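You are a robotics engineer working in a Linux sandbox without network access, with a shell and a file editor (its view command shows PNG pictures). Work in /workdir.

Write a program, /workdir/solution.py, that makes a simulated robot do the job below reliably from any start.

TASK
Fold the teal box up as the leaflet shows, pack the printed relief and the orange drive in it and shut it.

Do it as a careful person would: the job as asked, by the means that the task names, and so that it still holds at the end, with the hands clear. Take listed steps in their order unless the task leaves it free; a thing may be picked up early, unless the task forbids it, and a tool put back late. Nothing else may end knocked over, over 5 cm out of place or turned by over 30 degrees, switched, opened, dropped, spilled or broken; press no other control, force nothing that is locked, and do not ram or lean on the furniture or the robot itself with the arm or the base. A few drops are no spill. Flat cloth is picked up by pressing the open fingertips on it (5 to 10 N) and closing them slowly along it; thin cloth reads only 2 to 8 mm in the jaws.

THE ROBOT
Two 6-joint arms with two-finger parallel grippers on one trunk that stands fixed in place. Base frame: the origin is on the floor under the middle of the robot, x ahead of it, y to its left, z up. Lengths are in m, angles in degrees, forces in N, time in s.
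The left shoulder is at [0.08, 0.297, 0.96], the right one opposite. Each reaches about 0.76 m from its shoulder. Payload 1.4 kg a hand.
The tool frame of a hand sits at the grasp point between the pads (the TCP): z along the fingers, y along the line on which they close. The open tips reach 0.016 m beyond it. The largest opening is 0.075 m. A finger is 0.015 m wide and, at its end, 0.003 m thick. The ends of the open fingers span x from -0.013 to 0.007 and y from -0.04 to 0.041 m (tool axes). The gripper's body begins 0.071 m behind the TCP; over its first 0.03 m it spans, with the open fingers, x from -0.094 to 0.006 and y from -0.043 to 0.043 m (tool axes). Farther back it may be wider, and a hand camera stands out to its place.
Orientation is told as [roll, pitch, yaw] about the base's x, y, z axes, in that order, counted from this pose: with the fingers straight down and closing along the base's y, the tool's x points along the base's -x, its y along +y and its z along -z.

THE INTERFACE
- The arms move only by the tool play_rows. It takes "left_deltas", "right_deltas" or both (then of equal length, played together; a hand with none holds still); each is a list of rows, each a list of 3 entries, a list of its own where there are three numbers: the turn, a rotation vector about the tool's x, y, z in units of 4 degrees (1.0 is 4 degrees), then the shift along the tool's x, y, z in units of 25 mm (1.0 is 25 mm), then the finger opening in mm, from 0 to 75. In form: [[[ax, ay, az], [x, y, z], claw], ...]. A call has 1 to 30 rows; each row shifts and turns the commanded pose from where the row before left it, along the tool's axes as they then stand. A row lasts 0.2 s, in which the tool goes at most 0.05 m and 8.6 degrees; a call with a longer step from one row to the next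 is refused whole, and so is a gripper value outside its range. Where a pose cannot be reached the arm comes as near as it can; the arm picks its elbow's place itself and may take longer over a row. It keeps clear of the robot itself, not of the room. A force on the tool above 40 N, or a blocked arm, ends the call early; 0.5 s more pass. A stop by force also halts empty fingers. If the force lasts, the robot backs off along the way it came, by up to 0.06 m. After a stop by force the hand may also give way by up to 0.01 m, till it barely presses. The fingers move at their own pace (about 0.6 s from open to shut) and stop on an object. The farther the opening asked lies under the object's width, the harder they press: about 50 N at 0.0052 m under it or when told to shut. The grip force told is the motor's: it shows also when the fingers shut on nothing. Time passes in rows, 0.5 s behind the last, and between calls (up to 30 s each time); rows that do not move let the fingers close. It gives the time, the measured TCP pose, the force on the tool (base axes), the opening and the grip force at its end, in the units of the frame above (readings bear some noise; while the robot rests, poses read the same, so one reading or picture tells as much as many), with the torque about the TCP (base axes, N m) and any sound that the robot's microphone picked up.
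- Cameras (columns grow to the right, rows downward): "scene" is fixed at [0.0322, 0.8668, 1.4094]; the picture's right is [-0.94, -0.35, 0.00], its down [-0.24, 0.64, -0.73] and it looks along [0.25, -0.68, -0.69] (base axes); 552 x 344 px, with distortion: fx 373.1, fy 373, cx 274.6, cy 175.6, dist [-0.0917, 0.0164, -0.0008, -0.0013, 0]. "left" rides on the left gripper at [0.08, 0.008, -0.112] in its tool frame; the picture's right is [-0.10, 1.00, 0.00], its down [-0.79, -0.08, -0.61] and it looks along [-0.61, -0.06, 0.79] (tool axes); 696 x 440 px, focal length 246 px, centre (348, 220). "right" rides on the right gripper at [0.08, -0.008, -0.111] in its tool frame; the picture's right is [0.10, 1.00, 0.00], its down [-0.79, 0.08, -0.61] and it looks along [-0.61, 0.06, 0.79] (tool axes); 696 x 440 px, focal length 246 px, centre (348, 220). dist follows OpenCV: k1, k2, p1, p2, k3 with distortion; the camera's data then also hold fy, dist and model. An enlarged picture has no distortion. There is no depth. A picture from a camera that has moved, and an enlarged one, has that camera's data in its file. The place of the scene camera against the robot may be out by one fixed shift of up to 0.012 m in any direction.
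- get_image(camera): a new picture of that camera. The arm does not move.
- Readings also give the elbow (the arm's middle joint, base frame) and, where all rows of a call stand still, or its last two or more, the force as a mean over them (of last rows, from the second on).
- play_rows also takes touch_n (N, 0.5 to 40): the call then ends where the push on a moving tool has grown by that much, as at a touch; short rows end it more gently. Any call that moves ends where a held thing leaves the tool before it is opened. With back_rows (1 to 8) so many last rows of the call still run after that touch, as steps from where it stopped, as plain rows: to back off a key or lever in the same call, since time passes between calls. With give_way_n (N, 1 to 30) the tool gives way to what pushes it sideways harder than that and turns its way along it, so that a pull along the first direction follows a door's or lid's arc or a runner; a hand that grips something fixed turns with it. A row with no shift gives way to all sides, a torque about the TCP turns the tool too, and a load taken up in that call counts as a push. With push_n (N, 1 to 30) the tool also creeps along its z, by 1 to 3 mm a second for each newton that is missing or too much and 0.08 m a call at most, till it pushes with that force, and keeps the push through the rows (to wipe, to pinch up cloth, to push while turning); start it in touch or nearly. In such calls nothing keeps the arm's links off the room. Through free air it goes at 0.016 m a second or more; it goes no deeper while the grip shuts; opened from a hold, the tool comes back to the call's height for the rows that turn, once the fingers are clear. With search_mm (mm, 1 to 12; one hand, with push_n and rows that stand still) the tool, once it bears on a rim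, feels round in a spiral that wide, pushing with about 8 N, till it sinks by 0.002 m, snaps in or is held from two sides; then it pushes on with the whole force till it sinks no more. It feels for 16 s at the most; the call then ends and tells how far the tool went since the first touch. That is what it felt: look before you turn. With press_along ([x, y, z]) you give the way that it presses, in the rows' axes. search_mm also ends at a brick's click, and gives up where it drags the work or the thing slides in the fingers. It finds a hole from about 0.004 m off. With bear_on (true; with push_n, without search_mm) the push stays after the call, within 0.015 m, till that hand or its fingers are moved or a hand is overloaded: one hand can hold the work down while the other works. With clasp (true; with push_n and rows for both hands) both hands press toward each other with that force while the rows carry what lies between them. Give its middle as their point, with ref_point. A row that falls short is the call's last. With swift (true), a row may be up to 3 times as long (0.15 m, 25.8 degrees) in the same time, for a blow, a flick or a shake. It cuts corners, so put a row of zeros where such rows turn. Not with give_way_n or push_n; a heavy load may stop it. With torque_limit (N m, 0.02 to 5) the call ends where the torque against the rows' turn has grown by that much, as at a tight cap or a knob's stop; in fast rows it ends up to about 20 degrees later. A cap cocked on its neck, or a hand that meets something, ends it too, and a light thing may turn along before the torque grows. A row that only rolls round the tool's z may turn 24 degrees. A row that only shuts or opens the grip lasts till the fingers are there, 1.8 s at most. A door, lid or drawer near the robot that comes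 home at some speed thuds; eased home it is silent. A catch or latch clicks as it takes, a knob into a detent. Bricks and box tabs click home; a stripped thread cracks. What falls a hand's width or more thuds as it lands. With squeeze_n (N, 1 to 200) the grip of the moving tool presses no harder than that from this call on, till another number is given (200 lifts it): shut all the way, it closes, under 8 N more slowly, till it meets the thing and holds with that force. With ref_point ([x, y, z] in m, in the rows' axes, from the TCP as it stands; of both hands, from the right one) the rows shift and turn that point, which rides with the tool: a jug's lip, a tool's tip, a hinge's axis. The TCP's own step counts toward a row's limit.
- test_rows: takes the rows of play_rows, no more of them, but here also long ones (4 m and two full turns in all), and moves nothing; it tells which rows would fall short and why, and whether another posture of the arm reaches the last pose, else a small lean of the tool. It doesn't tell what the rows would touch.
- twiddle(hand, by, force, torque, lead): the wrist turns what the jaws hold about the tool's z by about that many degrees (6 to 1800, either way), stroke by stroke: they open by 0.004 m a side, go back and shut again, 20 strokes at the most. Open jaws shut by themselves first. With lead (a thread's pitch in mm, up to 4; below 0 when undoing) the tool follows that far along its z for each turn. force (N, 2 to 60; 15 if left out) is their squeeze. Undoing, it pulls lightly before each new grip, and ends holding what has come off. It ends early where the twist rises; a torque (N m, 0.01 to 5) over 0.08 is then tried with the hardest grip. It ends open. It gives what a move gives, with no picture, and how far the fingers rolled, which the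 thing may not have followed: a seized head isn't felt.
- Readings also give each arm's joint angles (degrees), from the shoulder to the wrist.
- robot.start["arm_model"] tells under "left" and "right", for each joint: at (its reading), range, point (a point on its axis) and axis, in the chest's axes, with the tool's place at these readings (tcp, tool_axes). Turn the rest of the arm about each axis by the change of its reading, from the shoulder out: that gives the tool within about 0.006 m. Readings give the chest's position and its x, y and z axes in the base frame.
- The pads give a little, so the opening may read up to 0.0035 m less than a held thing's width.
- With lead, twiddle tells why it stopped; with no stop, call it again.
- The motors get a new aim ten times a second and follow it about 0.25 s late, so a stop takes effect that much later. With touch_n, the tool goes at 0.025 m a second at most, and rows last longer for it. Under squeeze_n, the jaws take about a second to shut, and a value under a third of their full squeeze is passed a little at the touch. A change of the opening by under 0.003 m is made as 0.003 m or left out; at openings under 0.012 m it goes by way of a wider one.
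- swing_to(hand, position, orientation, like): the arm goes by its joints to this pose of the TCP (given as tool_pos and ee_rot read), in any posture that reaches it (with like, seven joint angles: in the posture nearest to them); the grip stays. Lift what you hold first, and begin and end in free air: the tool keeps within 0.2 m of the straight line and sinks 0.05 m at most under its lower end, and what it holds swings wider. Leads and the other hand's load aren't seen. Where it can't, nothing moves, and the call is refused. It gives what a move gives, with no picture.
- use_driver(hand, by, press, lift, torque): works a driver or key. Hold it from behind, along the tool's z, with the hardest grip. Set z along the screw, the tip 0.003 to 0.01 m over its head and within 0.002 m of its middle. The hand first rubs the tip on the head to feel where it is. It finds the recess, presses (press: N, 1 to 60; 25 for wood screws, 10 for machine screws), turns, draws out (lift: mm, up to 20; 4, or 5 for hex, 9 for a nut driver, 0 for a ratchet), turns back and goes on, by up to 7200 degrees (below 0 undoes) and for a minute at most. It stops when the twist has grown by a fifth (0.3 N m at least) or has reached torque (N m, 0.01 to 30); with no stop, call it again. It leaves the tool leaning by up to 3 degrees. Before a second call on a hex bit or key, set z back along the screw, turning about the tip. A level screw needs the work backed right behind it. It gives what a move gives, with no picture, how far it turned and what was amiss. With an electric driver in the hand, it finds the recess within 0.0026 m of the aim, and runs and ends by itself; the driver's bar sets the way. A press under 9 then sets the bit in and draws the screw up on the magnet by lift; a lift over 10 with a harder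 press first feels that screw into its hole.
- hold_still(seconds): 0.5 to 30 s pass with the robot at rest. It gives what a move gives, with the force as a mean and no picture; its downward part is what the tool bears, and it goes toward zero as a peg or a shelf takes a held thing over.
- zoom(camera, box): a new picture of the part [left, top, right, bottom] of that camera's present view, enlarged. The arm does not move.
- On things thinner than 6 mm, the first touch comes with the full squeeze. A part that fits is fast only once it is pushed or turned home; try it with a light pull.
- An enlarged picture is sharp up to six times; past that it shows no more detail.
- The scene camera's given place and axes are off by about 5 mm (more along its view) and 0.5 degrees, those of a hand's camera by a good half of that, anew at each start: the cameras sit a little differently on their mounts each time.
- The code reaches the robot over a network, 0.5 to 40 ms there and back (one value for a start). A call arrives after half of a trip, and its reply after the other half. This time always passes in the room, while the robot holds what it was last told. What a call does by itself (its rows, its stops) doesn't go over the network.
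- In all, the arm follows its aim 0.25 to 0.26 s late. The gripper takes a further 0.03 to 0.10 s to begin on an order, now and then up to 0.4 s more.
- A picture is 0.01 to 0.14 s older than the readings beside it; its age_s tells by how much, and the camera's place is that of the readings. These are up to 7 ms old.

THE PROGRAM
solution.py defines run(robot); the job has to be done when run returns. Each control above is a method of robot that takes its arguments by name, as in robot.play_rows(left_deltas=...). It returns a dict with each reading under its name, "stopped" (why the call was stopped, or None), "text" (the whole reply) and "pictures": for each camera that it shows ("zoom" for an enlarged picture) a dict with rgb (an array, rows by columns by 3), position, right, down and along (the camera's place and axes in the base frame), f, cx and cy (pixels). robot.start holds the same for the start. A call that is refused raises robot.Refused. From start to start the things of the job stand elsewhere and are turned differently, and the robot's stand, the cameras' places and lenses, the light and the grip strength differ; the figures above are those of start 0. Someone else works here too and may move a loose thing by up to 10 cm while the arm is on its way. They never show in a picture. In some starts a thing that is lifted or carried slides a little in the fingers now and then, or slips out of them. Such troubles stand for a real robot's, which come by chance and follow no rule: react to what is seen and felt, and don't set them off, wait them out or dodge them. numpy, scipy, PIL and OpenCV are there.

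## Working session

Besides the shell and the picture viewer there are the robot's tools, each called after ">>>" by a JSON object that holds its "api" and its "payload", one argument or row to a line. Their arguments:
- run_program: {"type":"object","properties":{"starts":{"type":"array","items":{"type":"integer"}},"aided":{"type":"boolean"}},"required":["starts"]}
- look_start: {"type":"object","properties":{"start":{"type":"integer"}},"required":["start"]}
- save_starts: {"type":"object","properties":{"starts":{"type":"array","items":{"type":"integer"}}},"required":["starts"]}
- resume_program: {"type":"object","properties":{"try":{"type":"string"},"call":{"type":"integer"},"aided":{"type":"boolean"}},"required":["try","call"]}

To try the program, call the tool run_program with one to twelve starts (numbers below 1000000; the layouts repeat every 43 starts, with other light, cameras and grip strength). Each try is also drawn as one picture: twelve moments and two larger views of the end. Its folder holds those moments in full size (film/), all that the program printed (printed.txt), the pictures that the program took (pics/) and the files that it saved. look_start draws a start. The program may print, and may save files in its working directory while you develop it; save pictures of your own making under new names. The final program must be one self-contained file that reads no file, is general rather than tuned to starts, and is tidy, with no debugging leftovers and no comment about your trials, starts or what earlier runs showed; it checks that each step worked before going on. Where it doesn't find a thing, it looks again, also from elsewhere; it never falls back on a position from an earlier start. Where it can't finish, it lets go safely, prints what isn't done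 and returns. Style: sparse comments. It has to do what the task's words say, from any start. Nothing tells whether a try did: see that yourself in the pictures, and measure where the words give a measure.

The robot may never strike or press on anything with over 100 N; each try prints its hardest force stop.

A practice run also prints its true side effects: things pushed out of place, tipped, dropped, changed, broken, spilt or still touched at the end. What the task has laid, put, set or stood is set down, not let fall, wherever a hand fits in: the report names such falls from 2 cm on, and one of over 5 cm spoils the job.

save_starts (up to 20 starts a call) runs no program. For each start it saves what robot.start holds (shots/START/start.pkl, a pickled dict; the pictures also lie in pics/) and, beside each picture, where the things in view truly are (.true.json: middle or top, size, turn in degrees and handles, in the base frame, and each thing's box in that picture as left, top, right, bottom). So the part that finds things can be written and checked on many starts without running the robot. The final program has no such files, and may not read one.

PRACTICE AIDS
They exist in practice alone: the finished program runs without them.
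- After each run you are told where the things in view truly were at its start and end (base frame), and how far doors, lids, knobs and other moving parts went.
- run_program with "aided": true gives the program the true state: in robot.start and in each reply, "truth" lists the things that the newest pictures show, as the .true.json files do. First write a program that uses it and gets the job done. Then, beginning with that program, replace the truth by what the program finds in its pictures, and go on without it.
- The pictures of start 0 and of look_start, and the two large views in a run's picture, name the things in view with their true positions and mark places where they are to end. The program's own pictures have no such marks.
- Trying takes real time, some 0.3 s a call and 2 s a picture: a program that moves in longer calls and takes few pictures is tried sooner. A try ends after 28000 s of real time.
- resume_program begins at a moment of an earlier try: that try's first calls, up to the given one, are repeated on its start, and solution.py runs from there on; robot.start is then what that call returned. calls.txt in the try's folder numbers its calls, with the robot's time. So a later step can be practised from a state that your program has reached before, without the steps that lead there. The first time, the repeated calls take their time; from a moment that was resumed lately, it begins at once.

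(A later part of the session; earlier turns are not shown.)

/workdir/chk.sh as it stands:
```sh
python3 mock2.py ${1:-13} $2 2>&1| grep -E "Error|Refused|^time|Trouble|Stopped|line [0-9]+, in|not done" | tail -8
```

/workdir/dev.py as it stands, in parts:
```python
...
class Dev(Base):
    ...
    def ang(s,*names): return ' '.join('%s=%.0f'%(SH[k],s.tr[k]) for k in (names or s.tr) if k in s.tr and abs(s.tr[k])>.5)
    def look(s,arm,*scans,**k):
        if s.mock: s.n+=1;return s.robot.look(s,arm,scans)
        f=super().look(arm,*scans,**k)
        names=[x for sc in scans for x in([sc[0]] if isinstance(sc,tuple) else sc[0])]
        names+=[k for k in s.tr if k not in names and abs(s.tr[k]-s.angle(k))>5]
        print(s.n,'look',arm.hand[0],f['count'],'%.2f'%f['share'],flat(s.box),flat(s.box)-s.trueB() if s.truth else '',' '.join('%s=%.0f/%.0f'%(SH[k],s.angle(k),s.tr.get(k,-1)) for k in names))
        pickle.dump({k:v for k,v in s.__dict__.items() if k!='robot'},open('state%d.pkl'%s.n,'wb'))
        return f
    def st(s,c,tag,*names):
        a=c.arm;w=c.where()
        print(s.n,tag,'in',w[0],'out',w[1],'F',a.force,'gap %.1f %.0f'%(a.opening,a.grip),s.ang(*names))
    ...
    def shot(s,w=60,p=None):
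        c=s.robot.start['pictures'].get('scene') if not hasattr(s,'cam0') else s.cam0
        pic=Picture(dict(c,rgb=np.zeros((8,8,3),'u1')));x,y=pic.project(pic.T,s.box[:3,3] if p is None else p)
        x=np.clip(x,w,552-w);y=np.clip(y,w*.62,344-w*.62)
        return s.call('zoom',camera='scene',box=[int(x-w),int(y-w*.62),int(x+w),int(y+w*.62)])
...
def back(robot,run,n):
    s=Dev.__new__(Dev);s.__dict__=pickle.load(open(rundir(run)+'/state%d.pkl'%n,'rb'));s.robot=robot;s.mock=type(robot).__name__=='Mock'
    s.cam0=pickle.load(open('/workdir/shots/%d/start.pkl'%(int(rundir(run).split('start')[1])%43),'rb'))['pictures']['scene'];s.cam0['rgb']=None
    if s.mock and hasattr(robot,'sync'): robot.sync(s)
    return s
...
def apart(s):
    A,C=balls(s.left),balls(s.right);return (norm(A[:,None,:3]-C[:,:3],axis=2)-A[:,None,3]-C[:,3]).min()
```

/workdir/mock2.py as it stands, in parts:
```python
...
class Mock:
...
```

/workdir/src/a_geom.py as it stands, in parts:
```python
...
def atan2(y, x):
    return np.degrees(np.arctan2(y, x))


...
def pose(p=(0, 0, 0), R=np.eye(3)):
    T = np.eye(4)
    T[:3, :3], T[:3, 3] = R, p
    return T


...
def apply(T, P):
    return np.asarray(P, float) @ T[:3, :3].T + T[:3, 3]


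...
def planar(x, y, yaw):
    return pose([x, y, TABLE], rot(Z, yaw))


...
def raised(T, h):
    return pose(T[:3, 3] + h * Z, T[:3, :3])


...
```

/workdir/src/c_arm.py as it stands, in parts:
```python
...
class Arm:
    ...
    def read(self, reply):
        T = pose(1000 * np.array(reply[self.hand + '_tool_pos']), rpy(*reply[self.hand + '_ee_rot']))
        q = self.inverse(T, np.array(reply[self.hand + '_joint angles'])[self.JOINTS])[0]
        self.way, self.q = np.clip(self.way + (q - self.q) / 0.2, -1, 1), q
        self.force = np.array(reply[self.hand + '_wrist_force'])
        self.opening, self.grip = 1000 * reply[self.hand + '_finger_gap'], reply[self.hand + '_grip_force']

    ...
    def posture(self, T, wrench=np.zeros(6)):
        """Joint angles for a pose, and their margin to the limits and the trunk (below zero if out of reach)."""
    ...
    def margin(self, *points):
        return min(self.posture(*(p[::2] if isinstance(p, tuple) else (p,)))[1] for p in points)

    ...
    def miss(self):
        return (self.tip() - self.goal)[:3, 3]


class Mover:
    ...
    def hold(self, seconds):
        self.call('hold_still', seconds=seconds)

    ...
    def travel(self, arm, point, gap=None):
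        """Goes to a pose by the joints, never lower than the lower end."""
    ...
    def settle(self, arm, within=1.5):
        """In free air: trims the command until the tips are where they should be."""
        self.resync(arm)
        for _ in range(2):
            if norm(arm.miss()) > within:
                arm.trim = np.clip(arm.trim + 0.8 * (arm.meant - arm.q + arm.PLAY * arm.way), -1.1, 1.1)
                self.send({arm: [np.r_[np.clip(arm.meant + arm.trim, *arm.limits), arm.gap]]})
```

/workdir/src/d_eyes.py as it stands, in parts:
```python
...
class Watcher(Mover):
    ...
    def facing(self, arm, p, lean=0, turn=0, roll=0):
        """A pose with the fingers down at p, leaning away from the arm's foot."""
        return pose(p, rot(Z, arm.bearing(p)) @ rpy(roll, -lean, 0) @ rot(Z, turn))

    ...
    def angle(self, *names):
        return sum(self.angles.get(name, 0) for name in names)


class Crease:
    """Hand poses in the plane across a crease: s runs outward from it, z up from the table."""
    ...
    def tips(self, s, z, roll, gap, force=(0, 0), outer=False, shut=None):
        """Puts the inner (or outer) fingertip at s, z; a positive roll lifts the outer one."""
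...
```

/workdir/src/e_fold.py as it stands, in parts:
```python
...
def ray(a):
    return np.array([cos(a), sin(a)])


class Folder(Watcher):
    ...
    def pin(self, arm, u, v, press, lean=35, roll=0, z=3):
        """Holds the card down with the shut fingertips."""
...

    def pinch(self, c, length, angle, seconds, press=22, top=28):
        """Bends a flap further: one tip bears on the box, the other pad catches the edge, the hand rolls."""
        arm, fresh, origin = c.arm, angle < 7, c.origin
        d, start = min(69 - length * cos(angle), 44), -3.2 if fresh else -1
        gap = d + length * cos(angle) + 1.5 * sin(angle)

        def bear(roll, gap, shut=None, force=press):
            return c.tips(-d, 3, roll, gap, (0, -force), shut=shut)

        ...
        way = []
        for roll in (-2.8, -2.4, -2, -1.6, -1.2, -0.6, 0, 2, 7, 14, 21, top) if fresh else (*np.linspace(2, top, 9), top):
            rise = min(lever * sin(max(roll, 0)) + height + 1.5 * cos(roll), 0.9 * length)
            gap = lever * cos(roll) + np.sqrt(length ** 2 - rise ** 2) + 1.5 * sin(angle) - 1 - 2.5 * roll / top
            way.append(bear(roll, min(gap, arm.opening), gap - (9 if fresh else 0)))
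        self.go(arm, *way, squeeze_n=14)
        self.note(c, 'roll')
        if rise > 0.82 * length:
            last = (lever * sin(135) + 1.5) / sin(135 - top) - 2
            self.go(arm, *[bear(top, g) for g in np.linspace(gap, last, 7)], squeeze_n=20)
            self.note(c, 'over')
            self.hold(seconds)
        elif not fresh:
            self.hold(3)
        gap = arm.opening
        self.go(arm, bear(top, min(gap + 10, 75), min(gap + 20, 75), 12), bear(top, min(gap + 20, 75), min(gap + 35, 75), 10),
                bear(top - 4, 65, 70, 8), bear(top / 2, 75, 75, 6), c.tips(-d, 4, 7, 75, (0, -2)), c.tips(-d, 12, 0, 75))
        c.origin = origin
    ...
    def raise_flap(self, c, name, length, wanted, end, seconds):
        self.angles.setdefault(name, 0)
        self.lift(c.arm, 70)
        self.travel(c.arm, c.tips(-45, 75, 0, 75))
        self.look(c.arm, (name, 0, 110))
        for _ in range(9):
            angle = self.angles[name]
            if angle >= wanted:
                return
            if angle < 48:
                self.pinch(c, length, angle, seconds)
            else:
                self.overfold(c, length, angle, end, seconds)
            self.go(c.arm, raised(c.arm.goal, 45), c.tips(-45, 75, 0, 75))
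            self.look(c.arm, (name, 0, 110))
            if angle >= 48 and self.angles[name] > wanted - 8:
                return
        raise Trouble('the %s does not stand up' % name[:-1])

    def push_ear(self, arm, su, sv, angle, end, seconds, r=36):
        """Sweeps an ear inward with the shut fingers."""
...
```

>>> {"api": "resume_program", "payload": {
  "try": "runs/071_start13",
  "call": 431,
  "aided": true
}}

```text
start 13: the program ran to its end; ended at 762 s after 13 calls; force stops 0; side effects: none; picture: runs/072_start13/film.png
truly, at the start (base frame, m): teal box middle [0.419, 0.055, 0.741], turned -10.0 degrees; printed relief middle [0.403, -0.168, 0.752], turned 171.0 degrees; teal box inside top [0.419, 0.056, 0.743], turned -10.0 degrees; orange drive middle [0.538, -0.239, 0.749], turned 114.0 degrees; teal box left side middle [0.317, 0.073, 0.741], turned to 0.0 degrees (shut 90.0, open 0.0); teal box left back ear middle [0.337, 0.179, 0.741], turned to 0.0 degrees (shut 90.0, open 0.0); teal box left front ear middle [0.298, -0.035, 0.741], turned to -0.0 degrees (shut 90.0, open 0.0); teal box back wall middle [0.438, 0.161, 0.741], turned to -0.0 degrees (shut 90.0, open 0.0); teal box front wall middle [0.399, -0.052, 0.741], turned to -0.0 degrees (shut 90.0, open 0.0); teal box wall top middle [0.395, -0.076, 0.741], turned to 0.0 degrees (shut 90.0, open 0.0); teal box inner wall middle [0.39, -0.1, 0.741], turned to 0.0 degrees (shut 90.0, open 0.0); teal box right side middle [0.52, 0.036, 0.741], turned to 0.0 degrees (shut 90.0, open 0.0); teal box left lid wing middle [0.365, 0.282, 0.741], turned to 0.0 degrees (shut 90.0, open 0.0); teal box right back ear middle [0.539, 0.142, 0.741], turned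 to 0.0 degrees (shut 90.0, open 0.0); teal box lid middle [0.457, 0.262, 0.741], turned to 0.0 degrees (shut 90.0, open 0.0); teal box right front ear middle [0.5, -0.072, 0.741], turned to -0.0 degrees (shut 90.0, open 0.0)
truly, at the end (base frame, m): teal box middle [0.379, -0.023, 0.741], turned -1.0 degrees; printed relief middle [0.403, -0.168, 0.752], turned 171.0 degrees; teal box inside top [0.379, -0.021, 0.743], turned -1.0 degrees; orange drive middle [0.538, -0.239, 0.749], turned 114.0 degrees; teal box wall top middle [0.377, -0.106, 0.785], turned to 84.7 degrees (shut 90.0, open 0.0); teal box inner wall middle [0.377, -0.102, 0.764], turned to 94.3 degrees (shut 90.0, open 0.0); teal box right side middle [0.461, -0.025, 0.763], turned to 88.9 degrees (shut 90.0, open 0.0); teal box lid flap middle [0.385, 0.238, 0.853], turned to 90.5 degrees (shut 90.0, open 0.0); teal box front wall middle [0.377, -0.11, 0.763], turned to 89.3 degrees (shut 90.0, open 0.0); teal box left side middle [0.297, -0.021, 0.763], turned to 88.9 degrees (shut 90.0, open 0.0); teal box left front ear middle [0.322, -0.105, 0.764], turned to 89.5 degrees (shut 90.0, open 0.0); teal box right back ear middle [0.438, 0.056, 0.763], turned to 97.9 degrees (shut 90.0, open 0.0); teal box left back ear middle [0.323, 0.057, 0.763], turned to 101.3 degrees (shut 90.0, open 0.0); teal box lid middle [0.383, 0.174, 0.8], turned to -1.0 degrees (shut 90.0, open 0.0); teal box back wall middle [0.381, 0.083, 0.752], turned to 28.6 degrees (shut 90.0, open 0.0); teal box right lid wing middle [0.458, 0.167, 0.816], turned to 97.4 degrees (shut 90.0, open 0.0)
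truly, parts that move: teal box left side turns from 90 (shut) to 0 (open) degrees: 0 at the start, 0 to 88.9 on the way, 88.9 at the end; teal box left back ear turns from 90 (shut) to 0 (open) degrees: 0 at the start, 0 to 101.8 on the way, 101.3 at the end; teal box left front ear turns from 90 (shut) to 0 (open) degrees: -0 at the start, -0 to 89.8 on the way, 89.5 at the end; teal box back wall turns from 90 (shut) to 0 (open) degrees: -0 at the start, -0 to 90.9 on the way, 28.6 at the end; teal box front wall turns from 90 (shut) to 0 (open) degrees: -0 at the start, -0 to 90.3 on the way, 89.3 at the end; teal box wall top turns from 90 (shut) to 0 (open) degrees: 0 at the start, 0 to 85.9 on the way, 84.7 at the end; teal box inner wall turns from 90 (shut) to 0 (open) degrees: 0 at the start, 0 to 94.8 on the way, 94.3 at the end; teal box right side turns from 90 (shut) to 0 (open) degrees: 0 at the start, 0 to 88.9 on the way, 88.9 at the end
432 up in [-34.9 171.4] out [-34.9 171.4] F [1.4 1.7 0.2] gap 0.0 0 bac=91 lid=13 fla=90 w+=97 w-=88 be+=98 be-=102
433 R off in [-35.  171.5] out [-35.  171.5] F [-0.2  1.2  0.5] gap 0.0 0 bac=34 fla=90 w+=97 w-=88 be+=98 be-=101
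434 35 in [-77.3 153.8] out [-77.3 153.8] F [-2.   0.3 -0.5] gap 0.0 0 bac=34 fla=90 w+=97 w-=88 be+=98 be-=101
435 52 in [-104.9  127.1] out [-104.9  127.1] F [-0.8  0.2  0.8] gap 0.0 0 bac=34 fla=90 w+=97 w-=88 be+=98 be-=101
436 68 in [-122.6   95. ] out [-122.6   95. ] F [-1.1  0.3 -0.7] gap 0.0 0 bac=34 fla=90 w+=97 w-=88 be+=98 be-=101
437 75 in [-129.5   79.9] out [-129.5   79.9] F [-0.7  0.2 -0.6] gap 0.0 0 bac=34 fla=90 w+=97 w-=88 be+=98 be-=101
438 82 in [-132.    62.3] out [-132.    62.3] F [ 1.9 -1.  -0.4] gap 0.0 0 bac=34 fla=90 w+=97 w-=88 be+=98 be-=101
439 90 in [-133.1   43.9] out [-133.1   43.9] F [-1.1  0.2  0.5] gap 0.0 0 bac=34 fla=90 w+=97 w-=88 be+=98 be-=101
441 press in [-129.3   28.2] out [-129.3   28.2] F [0.8 0.3 0.8] gap 0.0 0 bac=29 lid=-1 fla=90 w+=97 w-=88 be+=98 be-=101
442 rel in [-123.5   93.6] out [-123.5   93.6] F [-0.2  0.7 -0.9] gap 0.0 0 bac=29 lid=-1 fla=90 w+=97 w-=88 be+=98 be-=101
444 rel in [-73.3 175.5] out [-73.3 175.5] F [ 0.8  0.2 -0.3] gap 0.0 0 bac=29 lid=-1 fla=90 w+=97 w-=88 be+=98 be-=101
```

```bash
cd /workdir
cat > solution.py <<'E'
import sys; sys.path.insert(0,'/workdir')
from dev import *
G=('back','lid','flap','wing+','wing-','back ear+','back ear-')
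def face(be,la,r,off=1.5): return [0,1.5]+43*ray(be)+r*ray(be+la)+off*ray(be+la-90)
def run(robot):
    b=back(robot,70,428);L,R=b.arms
    f=Crease(b,R,[0,-86.6],[0,-1],-1);c=Crease(b,L,[0,86.7],[0,1],1)
    b.go(R,*[f.tips(-21,16,0,35)]*3,f.tips(-21,90,0,35));b.pin(R,-10,-84,16,35,15,z=46);b.st(f,'pin',*G)
    I=lambda p,roll=-38,F=(0,0):c.tips(*p,roll,0,F)
    tip=lambda be,la:face(be,la,164,4)-30*ray(max(be+la,59))
    b.go(L,I((235,125),0),I((250,70),-30),I((225,20)),I(tip(10,0)));b.st(c,'under',*G)
    for part in (((18,2),(30,4),(42,7),(54,9)),((66,11),(78,12),(90,14)),((91,25),(91,35)),((91,43),(91,52)),((91,60),(91,68)),((91,75),),((91,82),),((91,90),)):
        b.go(L,*[I(tip(be,la),min(-38+max(be+la-100,0)*.2,0)) for be,la in part],pace=15);b.st(c,part[-1],*G)
    b.go(L,I(tip(90,90),-22,(0,-10)));b.shot();b.st(c,'press',*G)
    b.go(L,I(tip(90,90),-22),*[I(tip(90,la),-22) for la in (80,70)],pace=10);b.st(c,'rel',*G)
    b.go(L,I(face(90,30,150),-20));b.shot();b.st(c,'rel',*G)
E
sh chk.sh
```

```text
time 28 pics 0 cpu 0 {'run apart': (-4, 441, 'l', 378, 101, 786)}
```

```bash
cd /workdir; cat > t7.py <<'E'
from dev import *
import mock2
m=mock2.Mock(13);b=back(m,70,428);L,R=b.arms
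def face(be,la,r,off=1.5): return [0,1.5]+43*ray(be)+r*ray(be+la)+off*ray(be+la-90)
def put(a,p):
    T=p[0] if isinstance(p,tuple) else p
    q,mg=a.posture(T,p[2] if isinstance(p,tuple) else np.zeros(6));a.meant=q;a.goal=T;a.gap=0;return mg
for By in (100,145):
  b.box=planar(385,By,0)
  for uL,uR in ((0,0),(35,-45),(-35,45)):
    for lean,roll in ((35,15),(35,30),(20,35),(45,25),(10,45),(25,45)):
        out=[]
        mg=put(R,aim(b.facing(R,apply(b.box,[uR,-84,46]),lean,0,roll),0,-14*Z))
        for rl in (-22,-35):
            c=Crease(b,L,[uL,86.7],[0,1],1);d=[];g=[]
            for la in (45,70,90):
                g.append(put(L,c.tips(*(face(90,la,164,4)-30*ray(90+la)),rl,0)));d.append(apart(b))
            out.append((int(min(d)),int(min(g))))
        print(By,uL,uR,lean,roll,int(mg),out)
E
python3 t7.py
```

```text
100 0 0 35 15 59 [(2, 35), (23, 43)]
100 0 0 35 30 56 [(10, 35), (27, 43)]
100 0 0 20 35 50 [(5, 35), (24, 43)]
100 0 0 45 25 52 [(18, 35), (28, 43)]
100 0 0 10 45 28 [(0, 35), (17, 43)]
100 0 0 25 45 47 [(16, 35), (28, 43)]
100 35 -45 35 15 51 [(33, 30), (46, 38)]
100 35 -45 35 30 56 [(29, 30), (40, 38)]
100 35 -45 20 35 54 [(13, 30), (17, 38)]
100 35 -45 45 25 44 [(45, 30), (59, 38)]
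100 35 -45 10 45 36 [(-1, 30), (4, 38)]
100 35 -45 25 45 47 [(18, 30), (22, 38)]
100 -35 45 35 15 69 [(8, 39), (31, 47)]
100 -35 45 35 30 57 [(29, 39), (46, 47)]
100 -35 45 20 35 40 [(32, 39), (48, 47)]
100 -35 45 45 25 59 [(24, 39), (45, 47)]
100 -35 45 10 45 3 [(45, 39), (54, 47)]
100 -35 45 25 45 39 [(44, 39), (55, 47)]
145 0 0 35 15 69 [(0, 33), (21, 38)]
145 0 0 35 30 57 [(8, 33), (27, 38)]
145 0 0 20 35 40 [(2, 33), (20, 38)]
145 0 0 45 25 59 [(17, 33), (28, 38)]
145 0 0 10 45 4 [(-4, 33), (12, 38)]
145 0 0 25 45 40 [(13, 33), (27, 38)]
145 35 -45 35 15 60 [(32, 29), (45, 34)]
145 35 -45 35 30 56 [(27, 29), (38, 34)]
145 35 -45 20 35 49 [(10, 29), (13, 34)]
145 35 -45 45 25 53 [(43, 29), (56, 34)]
145 35 -45 10 45 27 [(-5, 29), (0, 34)]
145 35 -45 25 45 47 [(14, 29), (17, 34)]
145 -35 45 35 15 64 [(8, 37), (29, 42)]
145 -35 45 35 30 56 [(27, 37), (44, 42)]
145 -35 45 20 35 24 [(30, 37), (46, 42)]
145 -35 45 45 25 59 [(23, 37), (44, 42)]
145 -35 45 10 45 -18 [(43, 37), (52, 42)]
145 -35 45 25 45 24 [(43, 37), (53, 42)]
```

```bash
cd /workdir; sed -i 's/b.pin(R,-10,-84,16,35,15,z=46)/b.pin(R,-35,-83,16,42,20,z=46)/; s/c=Crease(b,L,\[0,86.7\]/c=Crease(b,L,[30,86.7]/; s/min(-38+max(be+la-100,0)\*.2,0)/-36/; s/,-22/,-36/g' solution.py; sh chk.sh
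```

```text
time 28 pics 0 cpu 0 {'run limit j3': (-4, 433, 'l', 415, 485, 810)}
```

>>> {"api": "resume_program", "payload": {
  "try": "runs/070_start13",
  "call": 428,
  "aided": true
}}

```text
start 13: the program ran to its end; ended at 770 s after 20 calls; force stops 0; side effects: scan box roll is still touched; scan box lid is still touched; picture: runs/073_start13/film.png
truly, at the start (base frame, m): teal box middle [0.419, 0.055, 0.741], turned -10.0 degrees; printed relief middle [0.403, -0.168, 0.752], turned 171.0 degrees; teal box inside top [0.419, 0.056, 0.743], turned -10.0 degrees; orange drive middle [0.538, -0.239, 0.749], turned 114.0 degrees; teal box left side middle [0.317, 0.073, 0.741], turned to 0.0 degrees (shut 90.0, open 0.0); teal box left back ear middle [0.337, 0.179, 0.741], turned to 0.0 degrees (shut 90.0, open 0.0); teal box left front ear middle [0.298, -0.035, 0.741], turned to -0.0 degrees (shut 90.0, open 0.0); teal box back wall middle [0.438, 0.161, 0.741], turned to -0.0 degrees (shut 90.0, open 0.0); teal box front wall middle [0.399, -0.052, 0.741], turned to -0.0 degrees (shut 90.0, open 0.0); teal box wall top middle [0.395, -0.076, 0.741], turned to 0.0 degrees (shut 90.0, open 0.0); teal box inner wall middle [0.39, -0.1, 0.741], turned to 0.0 degrees (shut 90.0, open 0.0); teal box right side middle [0.52, 0.036, 0.741], turned to 0.0 degrees (shut 90.0, open 0.0); teal box left lid wing middle [0.365, 0.282, 0.741], turned to 0.0 degrees (shut 90.0, open 0.0); teal box right back ear middle [0.539, 0.142, 0.741], turned to 0.0 degrees (shut 90.0, open 0.0); teal box lid middle [0.457, 0.262, 0.741], turned to 0.0 degrees (shut 90.0, open 0.0); teal box right front ear middle [0.5, -0.072, 0.741], turned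 to -0.0 degrees (shut 90.0, open 0.0)
truly, at the end (base frame, m): teal box middle [0.387, 0.144, 0.741], turned -3.0 degrees; printed relief middle [0.403, -0.168, 0.752], turned 171.0 degrees; teal box lid flap middle [0.387, 0.148, 0.912], turned to 94.9 degrees (shut 90.0, open 0.0); teal box wall top middle [0.382, 0.061, 0.785], turned to 85.2 degrees (shut 90.0, open 0.0); teal box front wall middle [0.382, 0.057, 0.763], turned to 89.4 degrees (shut 90.0, open 0.0); teal box inner wall middle [0.382, 0.064, 0.764], turned to 93.8 degrees (shut 90.0, open 0.0); teal box lid middle [0.391, 0.203, 0.852], turned to 50.5 degrees (shut 90.0, open 0.0); teal box right lid wing middle [0.464, 0.184, 0.846], turned to 97.4 degrees (shut 90.0, open 0.0); teal box left side middle [0.305, 0.149, 0.763], turned to 88.9 degrees (shut 90.0, open 0.0); teal box left lid wing middle [0.312, 0.192, 0.846], turned to 87.6 degrees (shut 90.0, open 0.0); teal box right side middle [0.469, 0.139, 0.763], turned to 88.9 degrees (shut 90.0, open 0.0); teal box left back ear middle [0.334, 0.225, 0.763], turned to 101.9 degrees (shut 90.0, open 0.0); teal box right back ear middle [0.449, 0.22, 0.763], turned to 98.4 degrees (shut 90.0, open 0.0); teal box back wall middle [0.393, 0.238, 0.762], turned to 70.1 degrees (shut 90.0, open 0.0); leaflet middle [0.749, 0.064, 0.873], turned -100.0 degrees
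truly, parts that move: teal box left side turns from 90 (shut) to 0 (open) degrees: 0 at the start, 0 to 88.9 on the way, 88.9 at the end; teal box left back ear turns from 90 (shut) to 0 (open) degrees: 0 at the start, 0 to 101.9 on the way, 101.9 at the end; teal box left front ear turns from 90 (shut) to 0 (open) degrees: -0 at the start, -0 to 90 on the way, 89.5 at the end; teal box back wall turns from 90 (shut) to 0 (open) degrees: -0 at the start, -0 to 91.5 on the way, 70.1 at the end; teal box front wall turns from 90 (shut) to 0 (open) degrees: -0 at the start, -0 to 90.6 on the way, 89.4 at the end; teal box wall top turns from 90 (shut) to 0 (open) degrees: 0 at the start, 0 to 85.9 on the way, 85.2 at the end; teal box inner wall turns from 90 (shut) to 0 (open) degrees: 0 at the start, 0 to 94.8 on the way, 93.8 at the end; teal box right side turns from 90 (shut) to 0 (open) degrees: 0 at the start, 0 to 88.9 on the way, 88.9 at the end
434 pin in [-3.4 50.1] out [-3.4 50.1] F [ 0.3 -1.6 16.4] gap 0.0 8 bac=5 lid=-2 fla=90 w+=98 w-=88 be+=98 be-=102
435 under in [195.    4.6] out [195.    4.6] F [ 2.3  5.7 -0.5] gap 0.0 40 bac=5 lid=-3 fla=90 w+=97 w-=88 be+=98 be-=102
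436 (54, 9) in [ 92.7 152.1] out [ 92.7 152.1] F [0.6 1.5 1. ] gap 0.0 39 bac=5 lid=14 fla=90 w+=97 w-=88 be+=98 be-=102
437 (90, 14) in [-24.3 173.2] out [-24.3 173.2] F [0.6 1.2 0. ] gap 0.0 40 bac=5 lid=11 fla=90 w+=97 w-=88 be+=98 be-=102
438 (91, 35) in [-71.6 150.7] out [-71.6 150.7] F [1.4 1.1 0.9] gap 0.0 39 bac=91 lid=31 fla=90 w+=97 w-=88 be+=99 be-=102
439 (91, 52) in [-102.2  126.5] out [-102.2  126.5] F [0.5 1.4 0.5] gap 0.0 40 bac=91 lid=49 fla=90 w+=97 w-=88 be+=99 be-=102
440 (91, 68) in [-122.3   94.5] out [-122.3   94.5] F [0.5 1.3 1.7] gap 0.0 39 bac=91 lid=67 fla=92 w+=97 w-=88 be+=99 be-=102
441 (91, 75) in [-126.9   83.8] out [-126.9   83.8] F [-0.3  1.7  3.9] gap 0.0 40 bac=91 lid=72 fla=96 w+=97 w-=88 be+=100 be-=102
442 (91, 82) in [-128.4   84.5] out [-128.4   84.5] F [ 1.   7.3 10.5] gap 0.0 39 bac=91 lid=72 fla=96 w+=97 w-=88 be+=104 be-=102
443 (91, 90) in [-133.7   84.5] out [-133.7   84.5] F [-1.6  9.  15.5] gap 0.0 39 bac=91 lid=72 fla=97 w+=97 w-=88 be+=110 be-=102
445 press in [-133.3   84.4] out [-133.3   84.4] F [-0.7  6.6 22.7] gap 0.0 40 bac=92 lid=72 fla=97 w+=97 w-=88 be+=110 be-=102
446 rel in [-127.6   96.9] out [-127.6   96.9] F [-1.1 -0.1  0.5] gap 0.0 39 bac=91 lid=66 fla=95 w+=97 w-=88 be+=99 be-=102
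448 rel in [-70.7 176.7] out [-70.7 176.7] F [-1.8 -0.5  0.7] gap 0.0 39 bac=91 lid=50 fla=95 w+=97 w-=88 be+=98 be-=102
```

```bash
cd /workdir; cat > solution.py <<'E'
import sys; sys.path.insert(0,'/workdir')
from dev import *
G=('back','lid','flap','wing+','wing-','back ear+','back ear-')
def face(be,la,r,off=1.5): return [0,1.5]+43*ray(be)+r*ray(be+la)+off*ray(be+la-90)
def run(robot):
    b=back(robot,73,439);L,R=b.arms
    f=Crease(b,R,[0,-86.6],[0,-1],-1);c=Crease(b,L,[30,86.7],[0,1],1)
    I=lambda p,roll=-36,F=(0,0):c.tips(*p,roll,0,F)
    tip=lambda be,la:face(be,la,164,4)-30*ray(max(be+la,59))
    b.go(L,I(tip(91,57)),I(tip(91,63)),pace=15);b.st(c,63,*G)
    T=R.goal;out=-b.box[:3,1]
    b.go(R,T,raised(T,8),pose(18*out)@raised(T,8),pose(16*out)@raised(T,-20));b.shot();b.st(c,'R off',*G)
    for la in (70,77,81,85,90):
        b.go(L,I(tip(91,la)),pace=10);b.st(c,la,*G)
    b.go(L,I(tip(90,90),F=(0,-10)));b.shot();b.st(c,'press',*G)
    b.go(L,I(tip(90,90)),*[I(tip(90,la)) for la in (80,70)],pace=10);b.shot();b.st(c,'rel',*G)
    b.go(L,I(face(90,30,200),-20),I(face(60,10,230),-20));b.shot();b.st(c,'rel',*G)
E
sh chk.sh
```

```text
time 10 pics 0 cpu 0 {'run limit j3': (0, 451, 'l', 411, 270, 982)}
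  File "/workdir/mock2.py", line 52, in <module>
  File "solution.py", line 17, in run
  File "/workdir/src/c_arm.py", line 195, in go
  File "/workdir/mock2.py", line 41, in command
  File "/workdir/src/c_arm.py", line 127, in command
    raise Stopped('the %s hand cannot reach there' % self.hand)
c_arm.Stopped: the left hand cannot reach there
```

```bash
cd /workdir; sed -i 's/b.go(L,I(face(90,30,200),-20),I(face(60,10,230),-20))/b.go(L,I((-160,150),-10),I((-170,215),0))/' solution.py; sh chk.sh
```

```text
time 10 pics 0 cpu 0 {}
  File "/workdir/mock2.py", line 52, in <module>
  File "solution.py", line 17, in run
  File "/workdir/src/c_arm.py", line 195, in go
  File "/workdir/mock2.py", line 41, in command
  File "/workdir/src/c_arm.py", line 127, in command
    raise Stopped('the %s hand cannot reach there' % self.hand)
c_arm.Stopped: the left hand cannot reach there
```

```bash
cd /workdir; sed -i 's/b.go(L,I((-160,150),-10),I((-170,215),0))/b.go(R,pose(60*out)@raised(R.goal,30));b.park(R);b.go(L,I(tip(90,50)),I((-150,160),-30))/' solution.py; sh chk.sh
```

```text
time 16 pics 0 cpu 0 {}
```

>>> {"api": "resume_program", "payload": {
  "try": "runs/073_start13",
  "call": 439,
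  "aided": true
}}

```text
start 13: the program ran to its end; ended at 779 s after 16 calls; force stops 0; side effects: scan box lid is still touched; picture: runs/074_start13/film.png
truly, at the start (base frame, m): teal box middle [0.419, 0.055, 0.741], turned -10.0 degrees; printed relief middle [0.403, -0.168, 0.752], turned 171.0 degrees; teal box inside top [0.419, 0.056, 0.743], turned -10.0 degrees; orange drive middle [0.538, -0.239, 0.749], turned 114.0 degrees; teal box left side middle [0.317, 0.073, 0.741], turned to 0.0 degrees (shut 90.0, open 0.0); teal box left back ear middle [0.337, 0.179, 0.741], turned to 0.0 degrees (shut 90.0, open 0.0); teal box left front ear middle [0.298, -0.035, 0.741], turned to -0.0 degrees (shut 90.0, open 0.0); teal box back wall middle [0.438, 0.161, 0.741], turned to -0.0 degrees (shut 90.0, open 0.0); teal box front wall middle [0.399, -0.052, 0.741], turned to -0.0 degrees (shut 90.0, open 0.0); teal box wall top middle [0.395, -0.076, 0.741], turned to 0.0 degrees (shut 90.0, open 0.0); teal box inner wall middle [0.39, -0.1, 0.741], turned to 0.0 degrees (shut 90.0, open 0.0); teal box right side middle [0.52, 0.036, 0.741], turned to 0.0 degrees (shut 90.0, open 0.0); teal box left lid wing middle [0.365, 0.282, 0.741], turned to 0.0 degrees (shut 90.0, open 0.0); teal box right back ear middle [0.539, 0.142, 0.741], turned to 0.0 degrees (shut 90.0, open 0.0); teal box lid middle [0.457, 0.262, 0.741], turned to 0.0 degrees (shut 90.0, open 0.0); teal box right front ear middle [0.5, -0.072, 0.741], turned to -0.0 degrees (shut 90.0, open 0.0)
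truly, at the end (base frame, m): teal box middle [0.379, 0.064, 0.741], turned -20.0 degrees; printed relief middle [0.403, -0.168, 0.752], turned 171.0 degrees; teal box inside top [0.38, 0.066, 0.743], turned -20.0 degrees; orange drive middle [0.538, -0.239, 0.749], turned 114.0 degrees; teal box lid flap middle [0.38, 0.067, 0.912], turned to 90.1 degrees (shut 90.0, open 0.0); teal box lid middle [0.399, 0.121, 0.851], turned to 53.4 degrees (shut 90.0, open 0.0); teal box right lid wing middle [0.465, 0.081, 0.845], turned to 97.4 degrees (shut 90.0, open 0.0); teal box left lid wing middle [0.321, 0.132, 0.845], turned to 87.6 degrees (shut 90.0, open 0.0); teal box right back ear middle [0.46, 0.12, 0.763], turned to 98.2 degrees (shut 90.0, open 0.0); teal box back wall middle [0.411, 0.153, 0.762], turned to 67.9 degrees (shut 90.0, open 0.0); teal box right side middle [0.456, 0.036, 0.763], turned to 88.9 degrees (shut 90.0, open 0.0); teal box left back ear middle [0.351, 0.157, 0.763], turned to 101.3 degrees (shut 90.0, open 0.0); teal box wall top middle [0.351, -0.015, 0.785], turned to 85.3 degrees (shut 90.0, open 0.0); teal box left side middle [0.302, 0.091, 0.763], turned to 88.9 degrees (shut 90.0, open 0.0); teal box inner wall middle [0.352, -0.011, 0.764], turned to 93.7 degrees (shut 90.0, open 0.0); teal box front wall middle [0.35, -0.018, 0.763], turned to 89.3 degrees (shut 90.0, open 0.0)
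truly, parts that move: teal box left side turns from 90 (shut) to 0 (open) degrees: 0 at the start, 0 to 88.9 on the way, 88.9 at the end; teal box left back ear turns from 90 (shut) to 0 (open) degrees: 0 at the start, 0 to 101.8 on the way, 101.3 at the end; teal box left front ear turns from 90 (shut) to 0 (open) degrees: -0 at the start, -0 to 89.9 on the way, 89.5 at the end; teal box back wall turns from 90 (shut) to 0 (open) degrees: -0 at the start, -0 to 91.1 on the way, 67.9 at the end; teal box front wall turns from 90 (shut) to 0 (open) degrees: -0 at the start, -0 to 90.3 on the way, 89.3 at the end; teal box wall top turns from 90 (shut) to 0 (open) degrees: 0 at the start, 0 to 85.8 on the way, 85.3 at the end; teal box inner wall turns from 90 (shut) to 0 (open) degrees: 0 at the start, 0 to 94.8 on the way, 93.7 at the end; teal box right side turns from 90 (shut) to 0 (open) degrees: 0 at the start, 0 to 88.9 on the way, 88.9 at the end
440 63 in [-117.1  105. ] out [-117.1  105. ] F [-1.4  1.7  0.5] gap 0.0 39 bac=91 lid=62 fla=90 w+=97 w-=88 be+=99 be-=102
442 R off in [-117.2  105.1] out [-117.2  105.1] F [ 0.6 -0.4  1.6] gap 0.0 39 bac=91 lid=62 fla=90 w+=97 w-=88 be+=99 be-=102
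443 70 in [-125.5   91. ] out [-125.5   91. ] F [0.2 0.6 0.7] gap 0.0 39 bac=91 lid=69 fla=90 w+=97 w-=88 be+=99 be-=102
444 77 in [-130.8   76.1] out [-130.8   76.1] F [-0.1  1.5  0.9] gap 0.0 39 bac=91 lid=76 fla=90 w+=97 w-=88 be+=99 be-=102
445 81 in [-131.2   76.4] out [-131.2   76.4] F [2.7 3.3 6.5] gap 0.0 39 bac=91 lid=76 fla=90 w+=97 w-=88 be+=99 be-=102
446 85 in [-135.7   76.5] out [-135.7   76.5] F [-0.9  3.2  5.3] gap 0.0 39 bac=91 lid=76 fla=90 w+=97 w-=88 be+=100 be-=102
447 90 in [-138.2   76.3] out [-138.2   76.3] F [-0.1  4.9  9.9] gap 0.0 39 bac=91 lid=76 fla=90 w+=97 w-=88 be+=101 be-=102
449 press in [-138.2   77.3] out [-138.2   77.3] F [-1.   3.  17.8] gap 0.0 39 bac=91 lid=76 fla=90 w+=97 w-=88 be+=101 be-=102
451 rel in [-127.7   97.5] out [-127.7   97.5] F [ 0.5  0.1 -0.5] gap 0.0 40 bac=89 lid=67 fla=90 w+=97 w-=88 be+=98 be-=102
455 rel in [-149.6  161.7] out [-149.6  161.7] F [0.7 0.7 0.7] gap 0.0 39 bac=68 lid=53 fla=90 w+=97 w-=88 be+=98 be-=101
```

```bash
cd /workdir
cat > solution.py <<'E'
import sys; sys.path.insert(0,'/workdir')
from dev import *
G=('back','lid','flap','wing+','wing-','back ear+','back ear-')
def face(be,la,r,off=1.5): return [0,1.5]+43*ray(be)+r*ray(be+la)+off*ray(be+la-90)
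def run(robot):
    b=back(robot,74,443);L,R=b.arms
    f=Crease(b,R,[0,-86.6],[0,-1],-1);c=Crease(b,L,[30,86.7],[0,1],1)
    I=lambda p,roll=-36,F=(0,0):c.tips(*p,roll,0,F)
    tip=lambda be,la:face(be,la,164,4)-30*ray(max(be+la,59))
    Q=lambda v,z:pose(apply(b.box,[-35,v,z]),R.goal[:3,:3])
    b.go(L,I(tip(91,73)));b.st(c,73,*G)
    b.go(R,Q(-100,58),Q(-88,58),Q(-76,58),pace=8);b.st(f,'push',*G);b.shot()
    b.go(L,I(tip(91,77)),I(tip(91,81)),pace=6);b.st(c,81,*G)
    b.go(R,Q(-100,58),Q(-100,30));b.st(c,'R off',*G)
    for la in (85,90):
        b.go(L,I(tip(91,la)),pace=10);b.st(c,la,*G)
    b.go(L,I(tip(90,90),F=(0,-10)));b.shot();b.st(c,'press',*G)
    b.go(L,I(tip(90,90)),*[I(tip(90,la)) for la in (85,80)],pace=10);b.shot();b.st(c,'rel',*G)
    b.go(L,*[I(tip(90,la)) for la in (70,60)],pace=10);b.shot();b.st(c,'rel',*G)
E
sh chk.sh
```

```text
time 11 pics 0 cpu 0 {}
```

>>> {"api": "resume_program", "payload": {
  "try": "runs/074_start13",
  "call": 443,
  "aided": true
}}

```text
start 13: the program ran to its end; ended at 777 s after 13 calls; force stops 0; side effects: scan box lid is still touched; picture: runs/075_start13/film.png
truly, at the start (base frame, m): teal box middle [0.419, 0.055, 0.741], turned -10.0 degrees; printed relief middle [0.403, -0.168, 0.752], turned 171.0 degrees; teal box inside top [0.419, 0.056, 0.743], turned -10.0 degrees; orange drive middle [0.538, -0.239, 0.749], turned 114.0 degrees; teal box left side middle [0.317, 0.073, 0.741], turned to 0.0 degrees (shut 90.0, open 0.0); teal box left back ear middle [0.337, 0.179, 0.741], turned to 0.0 degrees (shut 90.0, open 0.0); teal box left front ear middle [0.298, -0.035, 0.741], turned to -0.0 degrees (shut 90.0, open 0.0); teal box back wall middle [0.438, 0.161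, 0.741], turned to -0.0 degrees (shut 90.0, open 0.0); teal box front wall middle [0.399, -0.052, 0.741], turned to -0.0 degrees (shut 90.0, open 0.0); teal box wall top middle [0.395, -0.076, 0.741], turned to 0.0 degrees (shut 90.0, open 0.0); teal box inner wall middle [0.39, -0.1, 0.741], turned to 0.0 degrees (shut 90.0, open 0.0); teal box right side middle [0.52, 0.036, 0.741], turned to 0.0 degrees (shut 90.0, open 0.0); teal box left lid wing middle [0.365, 0.282, 0.741], turned to 0.0 degrees (shut 90.0, open 0.0); teal box right back ear middle [0.539, 0.142, 0.741], turned to 0.0 degrees (shut 90.0, open 0.0); teal box lid middle [0.457, 0.262, 0.741], turned to 0.0 degrees (shut 90.0, open 0.0); teal box right front ear middle [0.5, -0.072, 0.741], turned to -0.0 degrees (shut 90.0, open 0.0)
truly, at the end (base frame, m): teal box middle [0.389, 0.149, 0.741], turned -8.0 degrees; printed relief middle [0.403, -0.168, 0.752], turned 171.0 degrees; orange drive middle [0.538, -0.239, 0.749], turned 114.0 degrees; teal box wall top middle [0.377, 0.066, 0.785], turned to 85.3 degrees (shut 90.0, open 0.0); teal box front wall middle [0.376, 0.063, 0.763], turned to 89.3 degrees (shut 90.0, open 0.0); teal box inner wall middle [0.377, 0.07, 0.764], turned to 93.8 degrees (shut 90.0, open 0.0); teal box lid flap middle [0.381, 0.093, 0.851], turned to 94.7 degrees (shut 90.0, open 0.0); teal box lid middle [0.392, 0.17, 0.825], turned to 66.7 degrees (shut 90.0, open 0.0); teal box right lid wing middle [0.464, 0.149, 0.813], turned to 97.4 degrees (shut 90.0, open 0.0); teal box right side middle [0.469, 0.137, 0.763], turned to 89.6 degrees (shut 90.0, open 0.0); teal box left lid wing middle [0.313, 0.17, 0.813], turned to 87.6 degrees (shut 90.0, open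 0.0); teal box left side middle [0.308, 0.16, 0.763], turned to 89.8 degrees (shut 90.0, open 0.0); teal box right back ear middle [0.457, 0.222, 0.763], turned to 92.3 degrees (shut 90.0, open 0.0); teal box back wall middle [0.401, 0.237, 0.763], turned to 83.0 degrees (shut 90.0, open 0.0); teal box left back ear middle [0.344, 0.238, 0.763], turned to 92.2 degrees (shut 90.0, open 0.0); leaflet middle [0.749, 0.064, 0.873], turned -100.0 degrees
truly, parts that move: teal box left side turns from 90 (shut) to 0 (open) degrees: 0 at the start, 0 to 89.8 on the way, 89.8 at the end; teal box left back ear turns from 90 (shut) to 0 (open) degrees: 0 at the start, 0 to 101.7 on the way, 92.2 at the end; teal box left front ear turns from 90 (shut) to 0 (open) degrees: -0 at the start, -0 to -0 on the way, -0 at the end; teal box back wall turns from 90 (shut) to 0 (open) degrees: -0 at the start, -0 to 91 on the way, 83 at the end; teal box front wall turns from 90 (shut) to 0 (open) degrees: -0 at the start, -0 to 90.3 on the way, 89.3 at the end; teal box wall top turns from 90 (shut) to 0 (open) degrees: 0 at the start, 0 to 85.3 on the way, 85.3 at the end; teal box inner wall turns from 90 (shut) to 0 (open) degrees: 0 at the start, 0 to 93.8 on the way, 93.8 at the end; teal box right side turns from 90 (shut) to 0 (open) degrees: 0 at the start, 0 to 89.6 on the way, 89.6 at the end
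444 73 in [-127.5   85.1] out [-127.5   85.1] F [-0.1 -0.4  0.8] gap 0.0 40 bac=91 lid=72 fla=90 w+=97 w-=88 be+=99 be-=102
445 push in [-7.3 60. ] out [-7.3 60. ] F [-2.4 -1.  -0.2] gap 0.0 7 bac=91 lid=72 fla=102 w+=97 w-=88 be+=99 be-=102
447 81 in [-132.3   68.9] out [-132.3   68.9] F [0.2 0.7 1. ] gap 0.0 39 bac=91 lid=80 fla=98 w+=97 w-=88 be+=99 be-=102
448 R off in [-132.4   68.9] out [-132.4   68.9] F [0.5 1.  0.4] gap 0.0 39 bac=91 lid=80 fla=96 w+=97 w-=88 be+=99 be-=102
449 85 in [-134.5   58.9] out [-134.5   58.9] F [1.6 0.7 1. ] gap 0.0 39 bac=91 lid=85 fla=95 w+=97 w-=88 be+=99 be-=102
450 90 in [-134.5   49. ] out [-134.5   49. ] F [-0.8  1.3  1.1] gap 0.0 39 bac=91 lid=89 fla=95 w+=97 w-=88 be+=99 be-=102
452 press in [-131.1   44.2] out [-131.1   44.2] F [-1.  -1.6  7.4] gap 0.0 39 bac=91 lid=92 fla=95 w+=97 w-=88 be+=99 be-=102
454 rel in [-133.9   72. ] out [-133.9   72. ] F [-0.3  0.1 -0.3] gap 0.0 39 bac=89 lid=81 fla=95 w+=97 w-=88 be+=98 be-=102
456 rel in [-114.6  113.7] out [-114.6  113.7] F [ 0.3  0.4 -0.2] gap 0.0 39 bac=83 lid=67 fla=95 w+=97 w-=88 be+=92 be-=92
```

```bash
cd /workdir
python3 - <<'E'
s=open('src/e_fold.py').read()
s=s.replace("def pinch(self, c, length, angle, seconds, press=22, top=28):","def pinch(self, c, length, angle, end, seconds, press=22, top=28):")
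s=s.replace("last = (lever * sin(135) + 1.5) / sin(135 - top) - 2","last = (lever * sin(end) + 1.5) / sin(end - top) - 2")
s=s.replace("np.linspace(gap, last, 7)","np.linspace(gap, min(last, gap), 7)")
s=s.replace("self.pinch(c, length, angle, seconds)","self.pinch(c, length, angle, min(end, 135), seconds)")
open('src/e_fold.py','w').write(s)
E
cat > solution.py <<'E'
import sys; sys.path.insert(0,'/workdir')
from dev import *
G=('back','lid','flap','wing+','wing-','back ear+','back ear-')
def face(be,la,r,off=1.5): return [0,1.5]+43*ray(be)+r*ray(be+la)+off*ray(be+la-90)
def lift(b,L,fl):
    c=Crease(b,L,[0,86.7],[0,1],1)
    def mid(t,r,gap,shut=None):
        roll=t+fl-90;p=face(.85*t,.15*t,162.8,0)+r*ray(t+fl)
        return c.tips(*(p-gap/2*ray(roll)),roll,gap,shut=shut)
    b.travel(L,mid(0,85,26));b.go(L,mid(0,42,26));b.settle(L);b.go(L,mid(0,16,26),pace=12)
    b.go(L,*[mid(0,16,3,0)]*4,squeeze_n=12);b.st(c,'grip',*G)
    b.go(L,*[mid(t,16,3,0) for t in (5,10,20,30,40,50,60,70,78)],pace=18);b.shot();b.st(c,'up',*G)
    b.go(L,*[mid(t,16,3,0) for t in (65,50,40,33)],pace=22)
    b.go(L,*[mid(33,16,30)]*3,mid(33,55,30));b.shot();b.st(c,'free',*G)
def push(b,L):
    c=Crease(b,L,[30,86.7],[0,1],1);I=lambda p,roll=-36:c.tips(*p,roll,0)
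    tip=lambda be,la,h=30:face(be,la,164,4)-h*ray(max(be+la,59))
    b.go(L,I((235,140),-15),I((245,70),-28),I((215,30)),I(tip(17,0)));b.st(c,'under',*G)
    for part in (((30,4),(42,7),(54,9)),((66,11,35),(78,12,40),(90,14,45)),((91,25,50),(91,35,55),(91,45,55),(91,55,55),(91,63,55))):
        b.go(L,*[I(tip(*k)) for k in part],pace=15);b.st(c,part[-1],*G)
def tuck(b,R,L,fl):
    f=Crease(b,R,[-15,-86.6],[0,-1],-1);c=Crease(b,L,[-15,86.7],[0,1],1)
    F=lambda p:np.array([-p[0]-173.3,p[1]])
    def pair(phi,a,force=0,up=0,more=0):
        K=face(91,phi-91,162.8,0);A=F(K-22*ray(phi)+(1.5+up)*ray(phi-90));O=F(K+22*ray(phi+a)+(1.5+up)*ray(phi+a-90));v=O-A
        d=-force*ray(180-phi)
        return f.tips(*(A-more*ray(180-phi)),atan2(v[1],v[0]),norm(v),d)
    T=R.goal;out=-b.box[:3,1]
    b.go(R,T,raised(T,8),pose(45*out)@raised(T,40),pose(45*out)@raised(T,90));b.go(R,pair(152,fl-10,up=25));b.look(R,span=20)
    b.go(R,pair(158,fl-5),pace=10);b.st(f,'take',*G)
    b.go(L,raised(L.goal,15),c.tips(45,90,-30,0),c.tips(35,30,-12,0),c.tips(30,6,-12,0));b.settle(L)
    b.go(L,c.tips(8,5,-12,0),c.tips(8,0,-12,0),c.tips(8,0,-12,0,(0,-15)),pace=6);b.st(c,'stop',*G)
    b.look(R);b.shot()
    b.go(R,*[pair(160,a,5*(a-fl)/(100-fl)) for a in np.linspace(fl,102,7)],squeeze_n=30);b.st(f,'bent',*G)
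    more=0
    for _ in range(3):
        e=R.miss()@out
        if abs(e)<2: break
        more+=e;want=R.goal;b.go(R,pair(160,102,5+.25*more));b.st(f,'more %.1f'%e,*G)
    b.go(R,*[pair(p,102,5+.25*more) for p in (163,166,169,172)]);b.st(f,'in',*G);b.shot()
    A=F(face(91,81,141));b.go(R,*[f.tips(*A,-25,45)]*2);b.st(f,'open',*G)
    A=F(face(91,90,141));b.go(R,f.tips(*A,-5,55,(0,-3)),f.tips(*A,0,55,(0,-12)),pace=6);b.st(f,'press',*G);b.hold(5)
    b.go(R,f.tips(*A,0,55),f.tips(A[0],A[1]+15,0,55),pace=6);b.st(f,'rel',*G);b.shot()
    b.go(L,c.tips(8,0,-12,0),c.tips(14,5,-12,0),c.tips(50,60,-12,0));b.hold(5);b.shot();print(b.ang(*G))
def run(robot):
    b=back(robot,68,362);L,R=b.arms;b.show=('flap',)
    c=Crease(b,L,[0,292.5],[0,1],1)
    b.pinch(c,32,b.angle('flap'),105,2);b.go(L,raised(L.goal,45),c.tips(-45,75,0,75));b.look(L,('flap',30,100))
    b.travel(R,Crease(b,R,[0,-86.6],[0,-1],-1).tips(10,110,0,35));b.look(R);b.pin(R,-35,-83,16,42,20,z=46);b.lift(L,110)
    for su,k in ((1,'+'),(-1,'-')):
        b.push_ear(L,su,1,78,158,2);b.look(L,('back ear'+k,60,120))
    fl=b.angle('flap') if not b.mock else 56
    lift(b,L,fl);push(b,L);tuck(b,R,L,fl)
E
sh chk.sh
```

```text
  File "/workdir/mock2.py", line 52, in <module>
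  File "solution.py", line 53, in run
  File "solution.py", line 12, in lift
  File "/workdir/src/c_arm.py", line 195, in go
  File "/workdir/mock2.py", line 41, in command
  File "/workdir/src/c_arm.py", line 127, in command
    raise Stopped('the %s hand cannot reach there' % self.hand)
c_arm.Stopped: the left hand cannot reach there
```

```bash
cd /workdir; cat > t7.py <<'E'
from dev import *
import mock2
m=mock2.Mock(13);b=back(m,70,428);L,R=b.arms
def face(be,la,r,off=1.5): return [0,1.5]+43*ray(be)+r*ray(be+la)+off*ray(be+la-90)
for By in (100,145,175):
  b.box=planar(378,By,-1)
  c=Crease(b,L,[0,86.7],[0,1],1)
  for t in (0,30,50,65,78):
    p=face(.85*t,.15*t,162.8,0)+16*ray(t+56)
    print(By,t,[(r,int(L.margin(c.tips(*p,r,3)))) for r in (-45,-35,-20,0,15,30,45)])
E
python3 t7.py
```

```text
100 0 [(-45, 13), (-35, 24), (-20, 37), (0, 49), (15, 54), (30, 56), (45, 41)]
100 30 [(-45, 5), (-35, 13), (-20, 22), (0, 30), (15, 33), (30, 34), (45, 31)]
100 50 [(-45, 4), (-35, 10), (-20, 16), (0, 19), (15, 20), (30, 18), (45, 12)]
100 65 [(-45, 6), (-35, 10), (-20, 13), (0, 13), (15, 11), (30, 6), (45, -3)]
100 78 [(-45, 11), (-35, 13), (-20, 13), (0, 10), (15, 5), (30, -8), (45, -70)]
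145 0 [(-45, 3), (-35, 16), (-20, 31), (0, 47), (15, 55), (30, 57), (45, 41)]
145 30 [(-45, -16), (-35, 6), (-20, 18), (0, 29), (15, 35), (30, 38), (45, 40)]
145 50 [(-45, -17), (-35, 3), (-20, 12), (0, 19), (15, 22), (30, 22), (45, 20)]
145 65 [(-45, -2), (-35, 4), (-20, 10), (0, 13), (15, 14), (30, 12), (45, 6)]
145 78 [(-45, 4), (-35, 7), (-20, 10), (0, 10), (15, 8), (30, 3), (45, -18)]
175 0 [(-45, -32), (-35, 9), (-20, 27), (0, 45), (15, 55), (30, 57), (45, 42)]
175 30 [(-45, -61), (-35, 1), (-20, 14), (0, 28), (15, 35), (30, 41), (45, 41)]
175 50 [(-45, -52), (-35, -2), (-20, 9), (0, 18), (15, 23), (30, 26), (45, 26)]
175 65 [(-45, -31), (-35, 0), (-20, 7), (0, 13), (15, 15), (30, 15), (45, 12)]
175 78 [(-45, -3), (-35, 3), (-20, 8), (0, 10), (15, 10), (30, 7), (45, 1)]
```

```bash
cd /workdir; sed -i 's/(5,10,20,30,40,50,60,70,78)/(5,10,20,30,40,50,58,65)/; s/for t in (65,50,40,33)\]/for t in (50,40,28)]/; s/mid(33,/mid(28,/g; s/I(tip(17,0))/I(tip(13,0))/; s/(((30,4),/(((22,2),(30,4),/' solution.py; sh chk.sh
```

```text
  File "/workdir/mock2.py", line 52, in <module>
  File "solution.py", line 53, in run
  File "solution.py", line 29, in tuck
  File "/workdir/src/c_arm.py", line 195, in go
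  File "/workdir/mock2.py", line 41, in command
  File "/workdir/src/c_arm.py", line 127, in command
    raise Stopped('the %s hand cannot reach there' % self.hand)
c_arm.Stopped: the right hand cannot reach there
```

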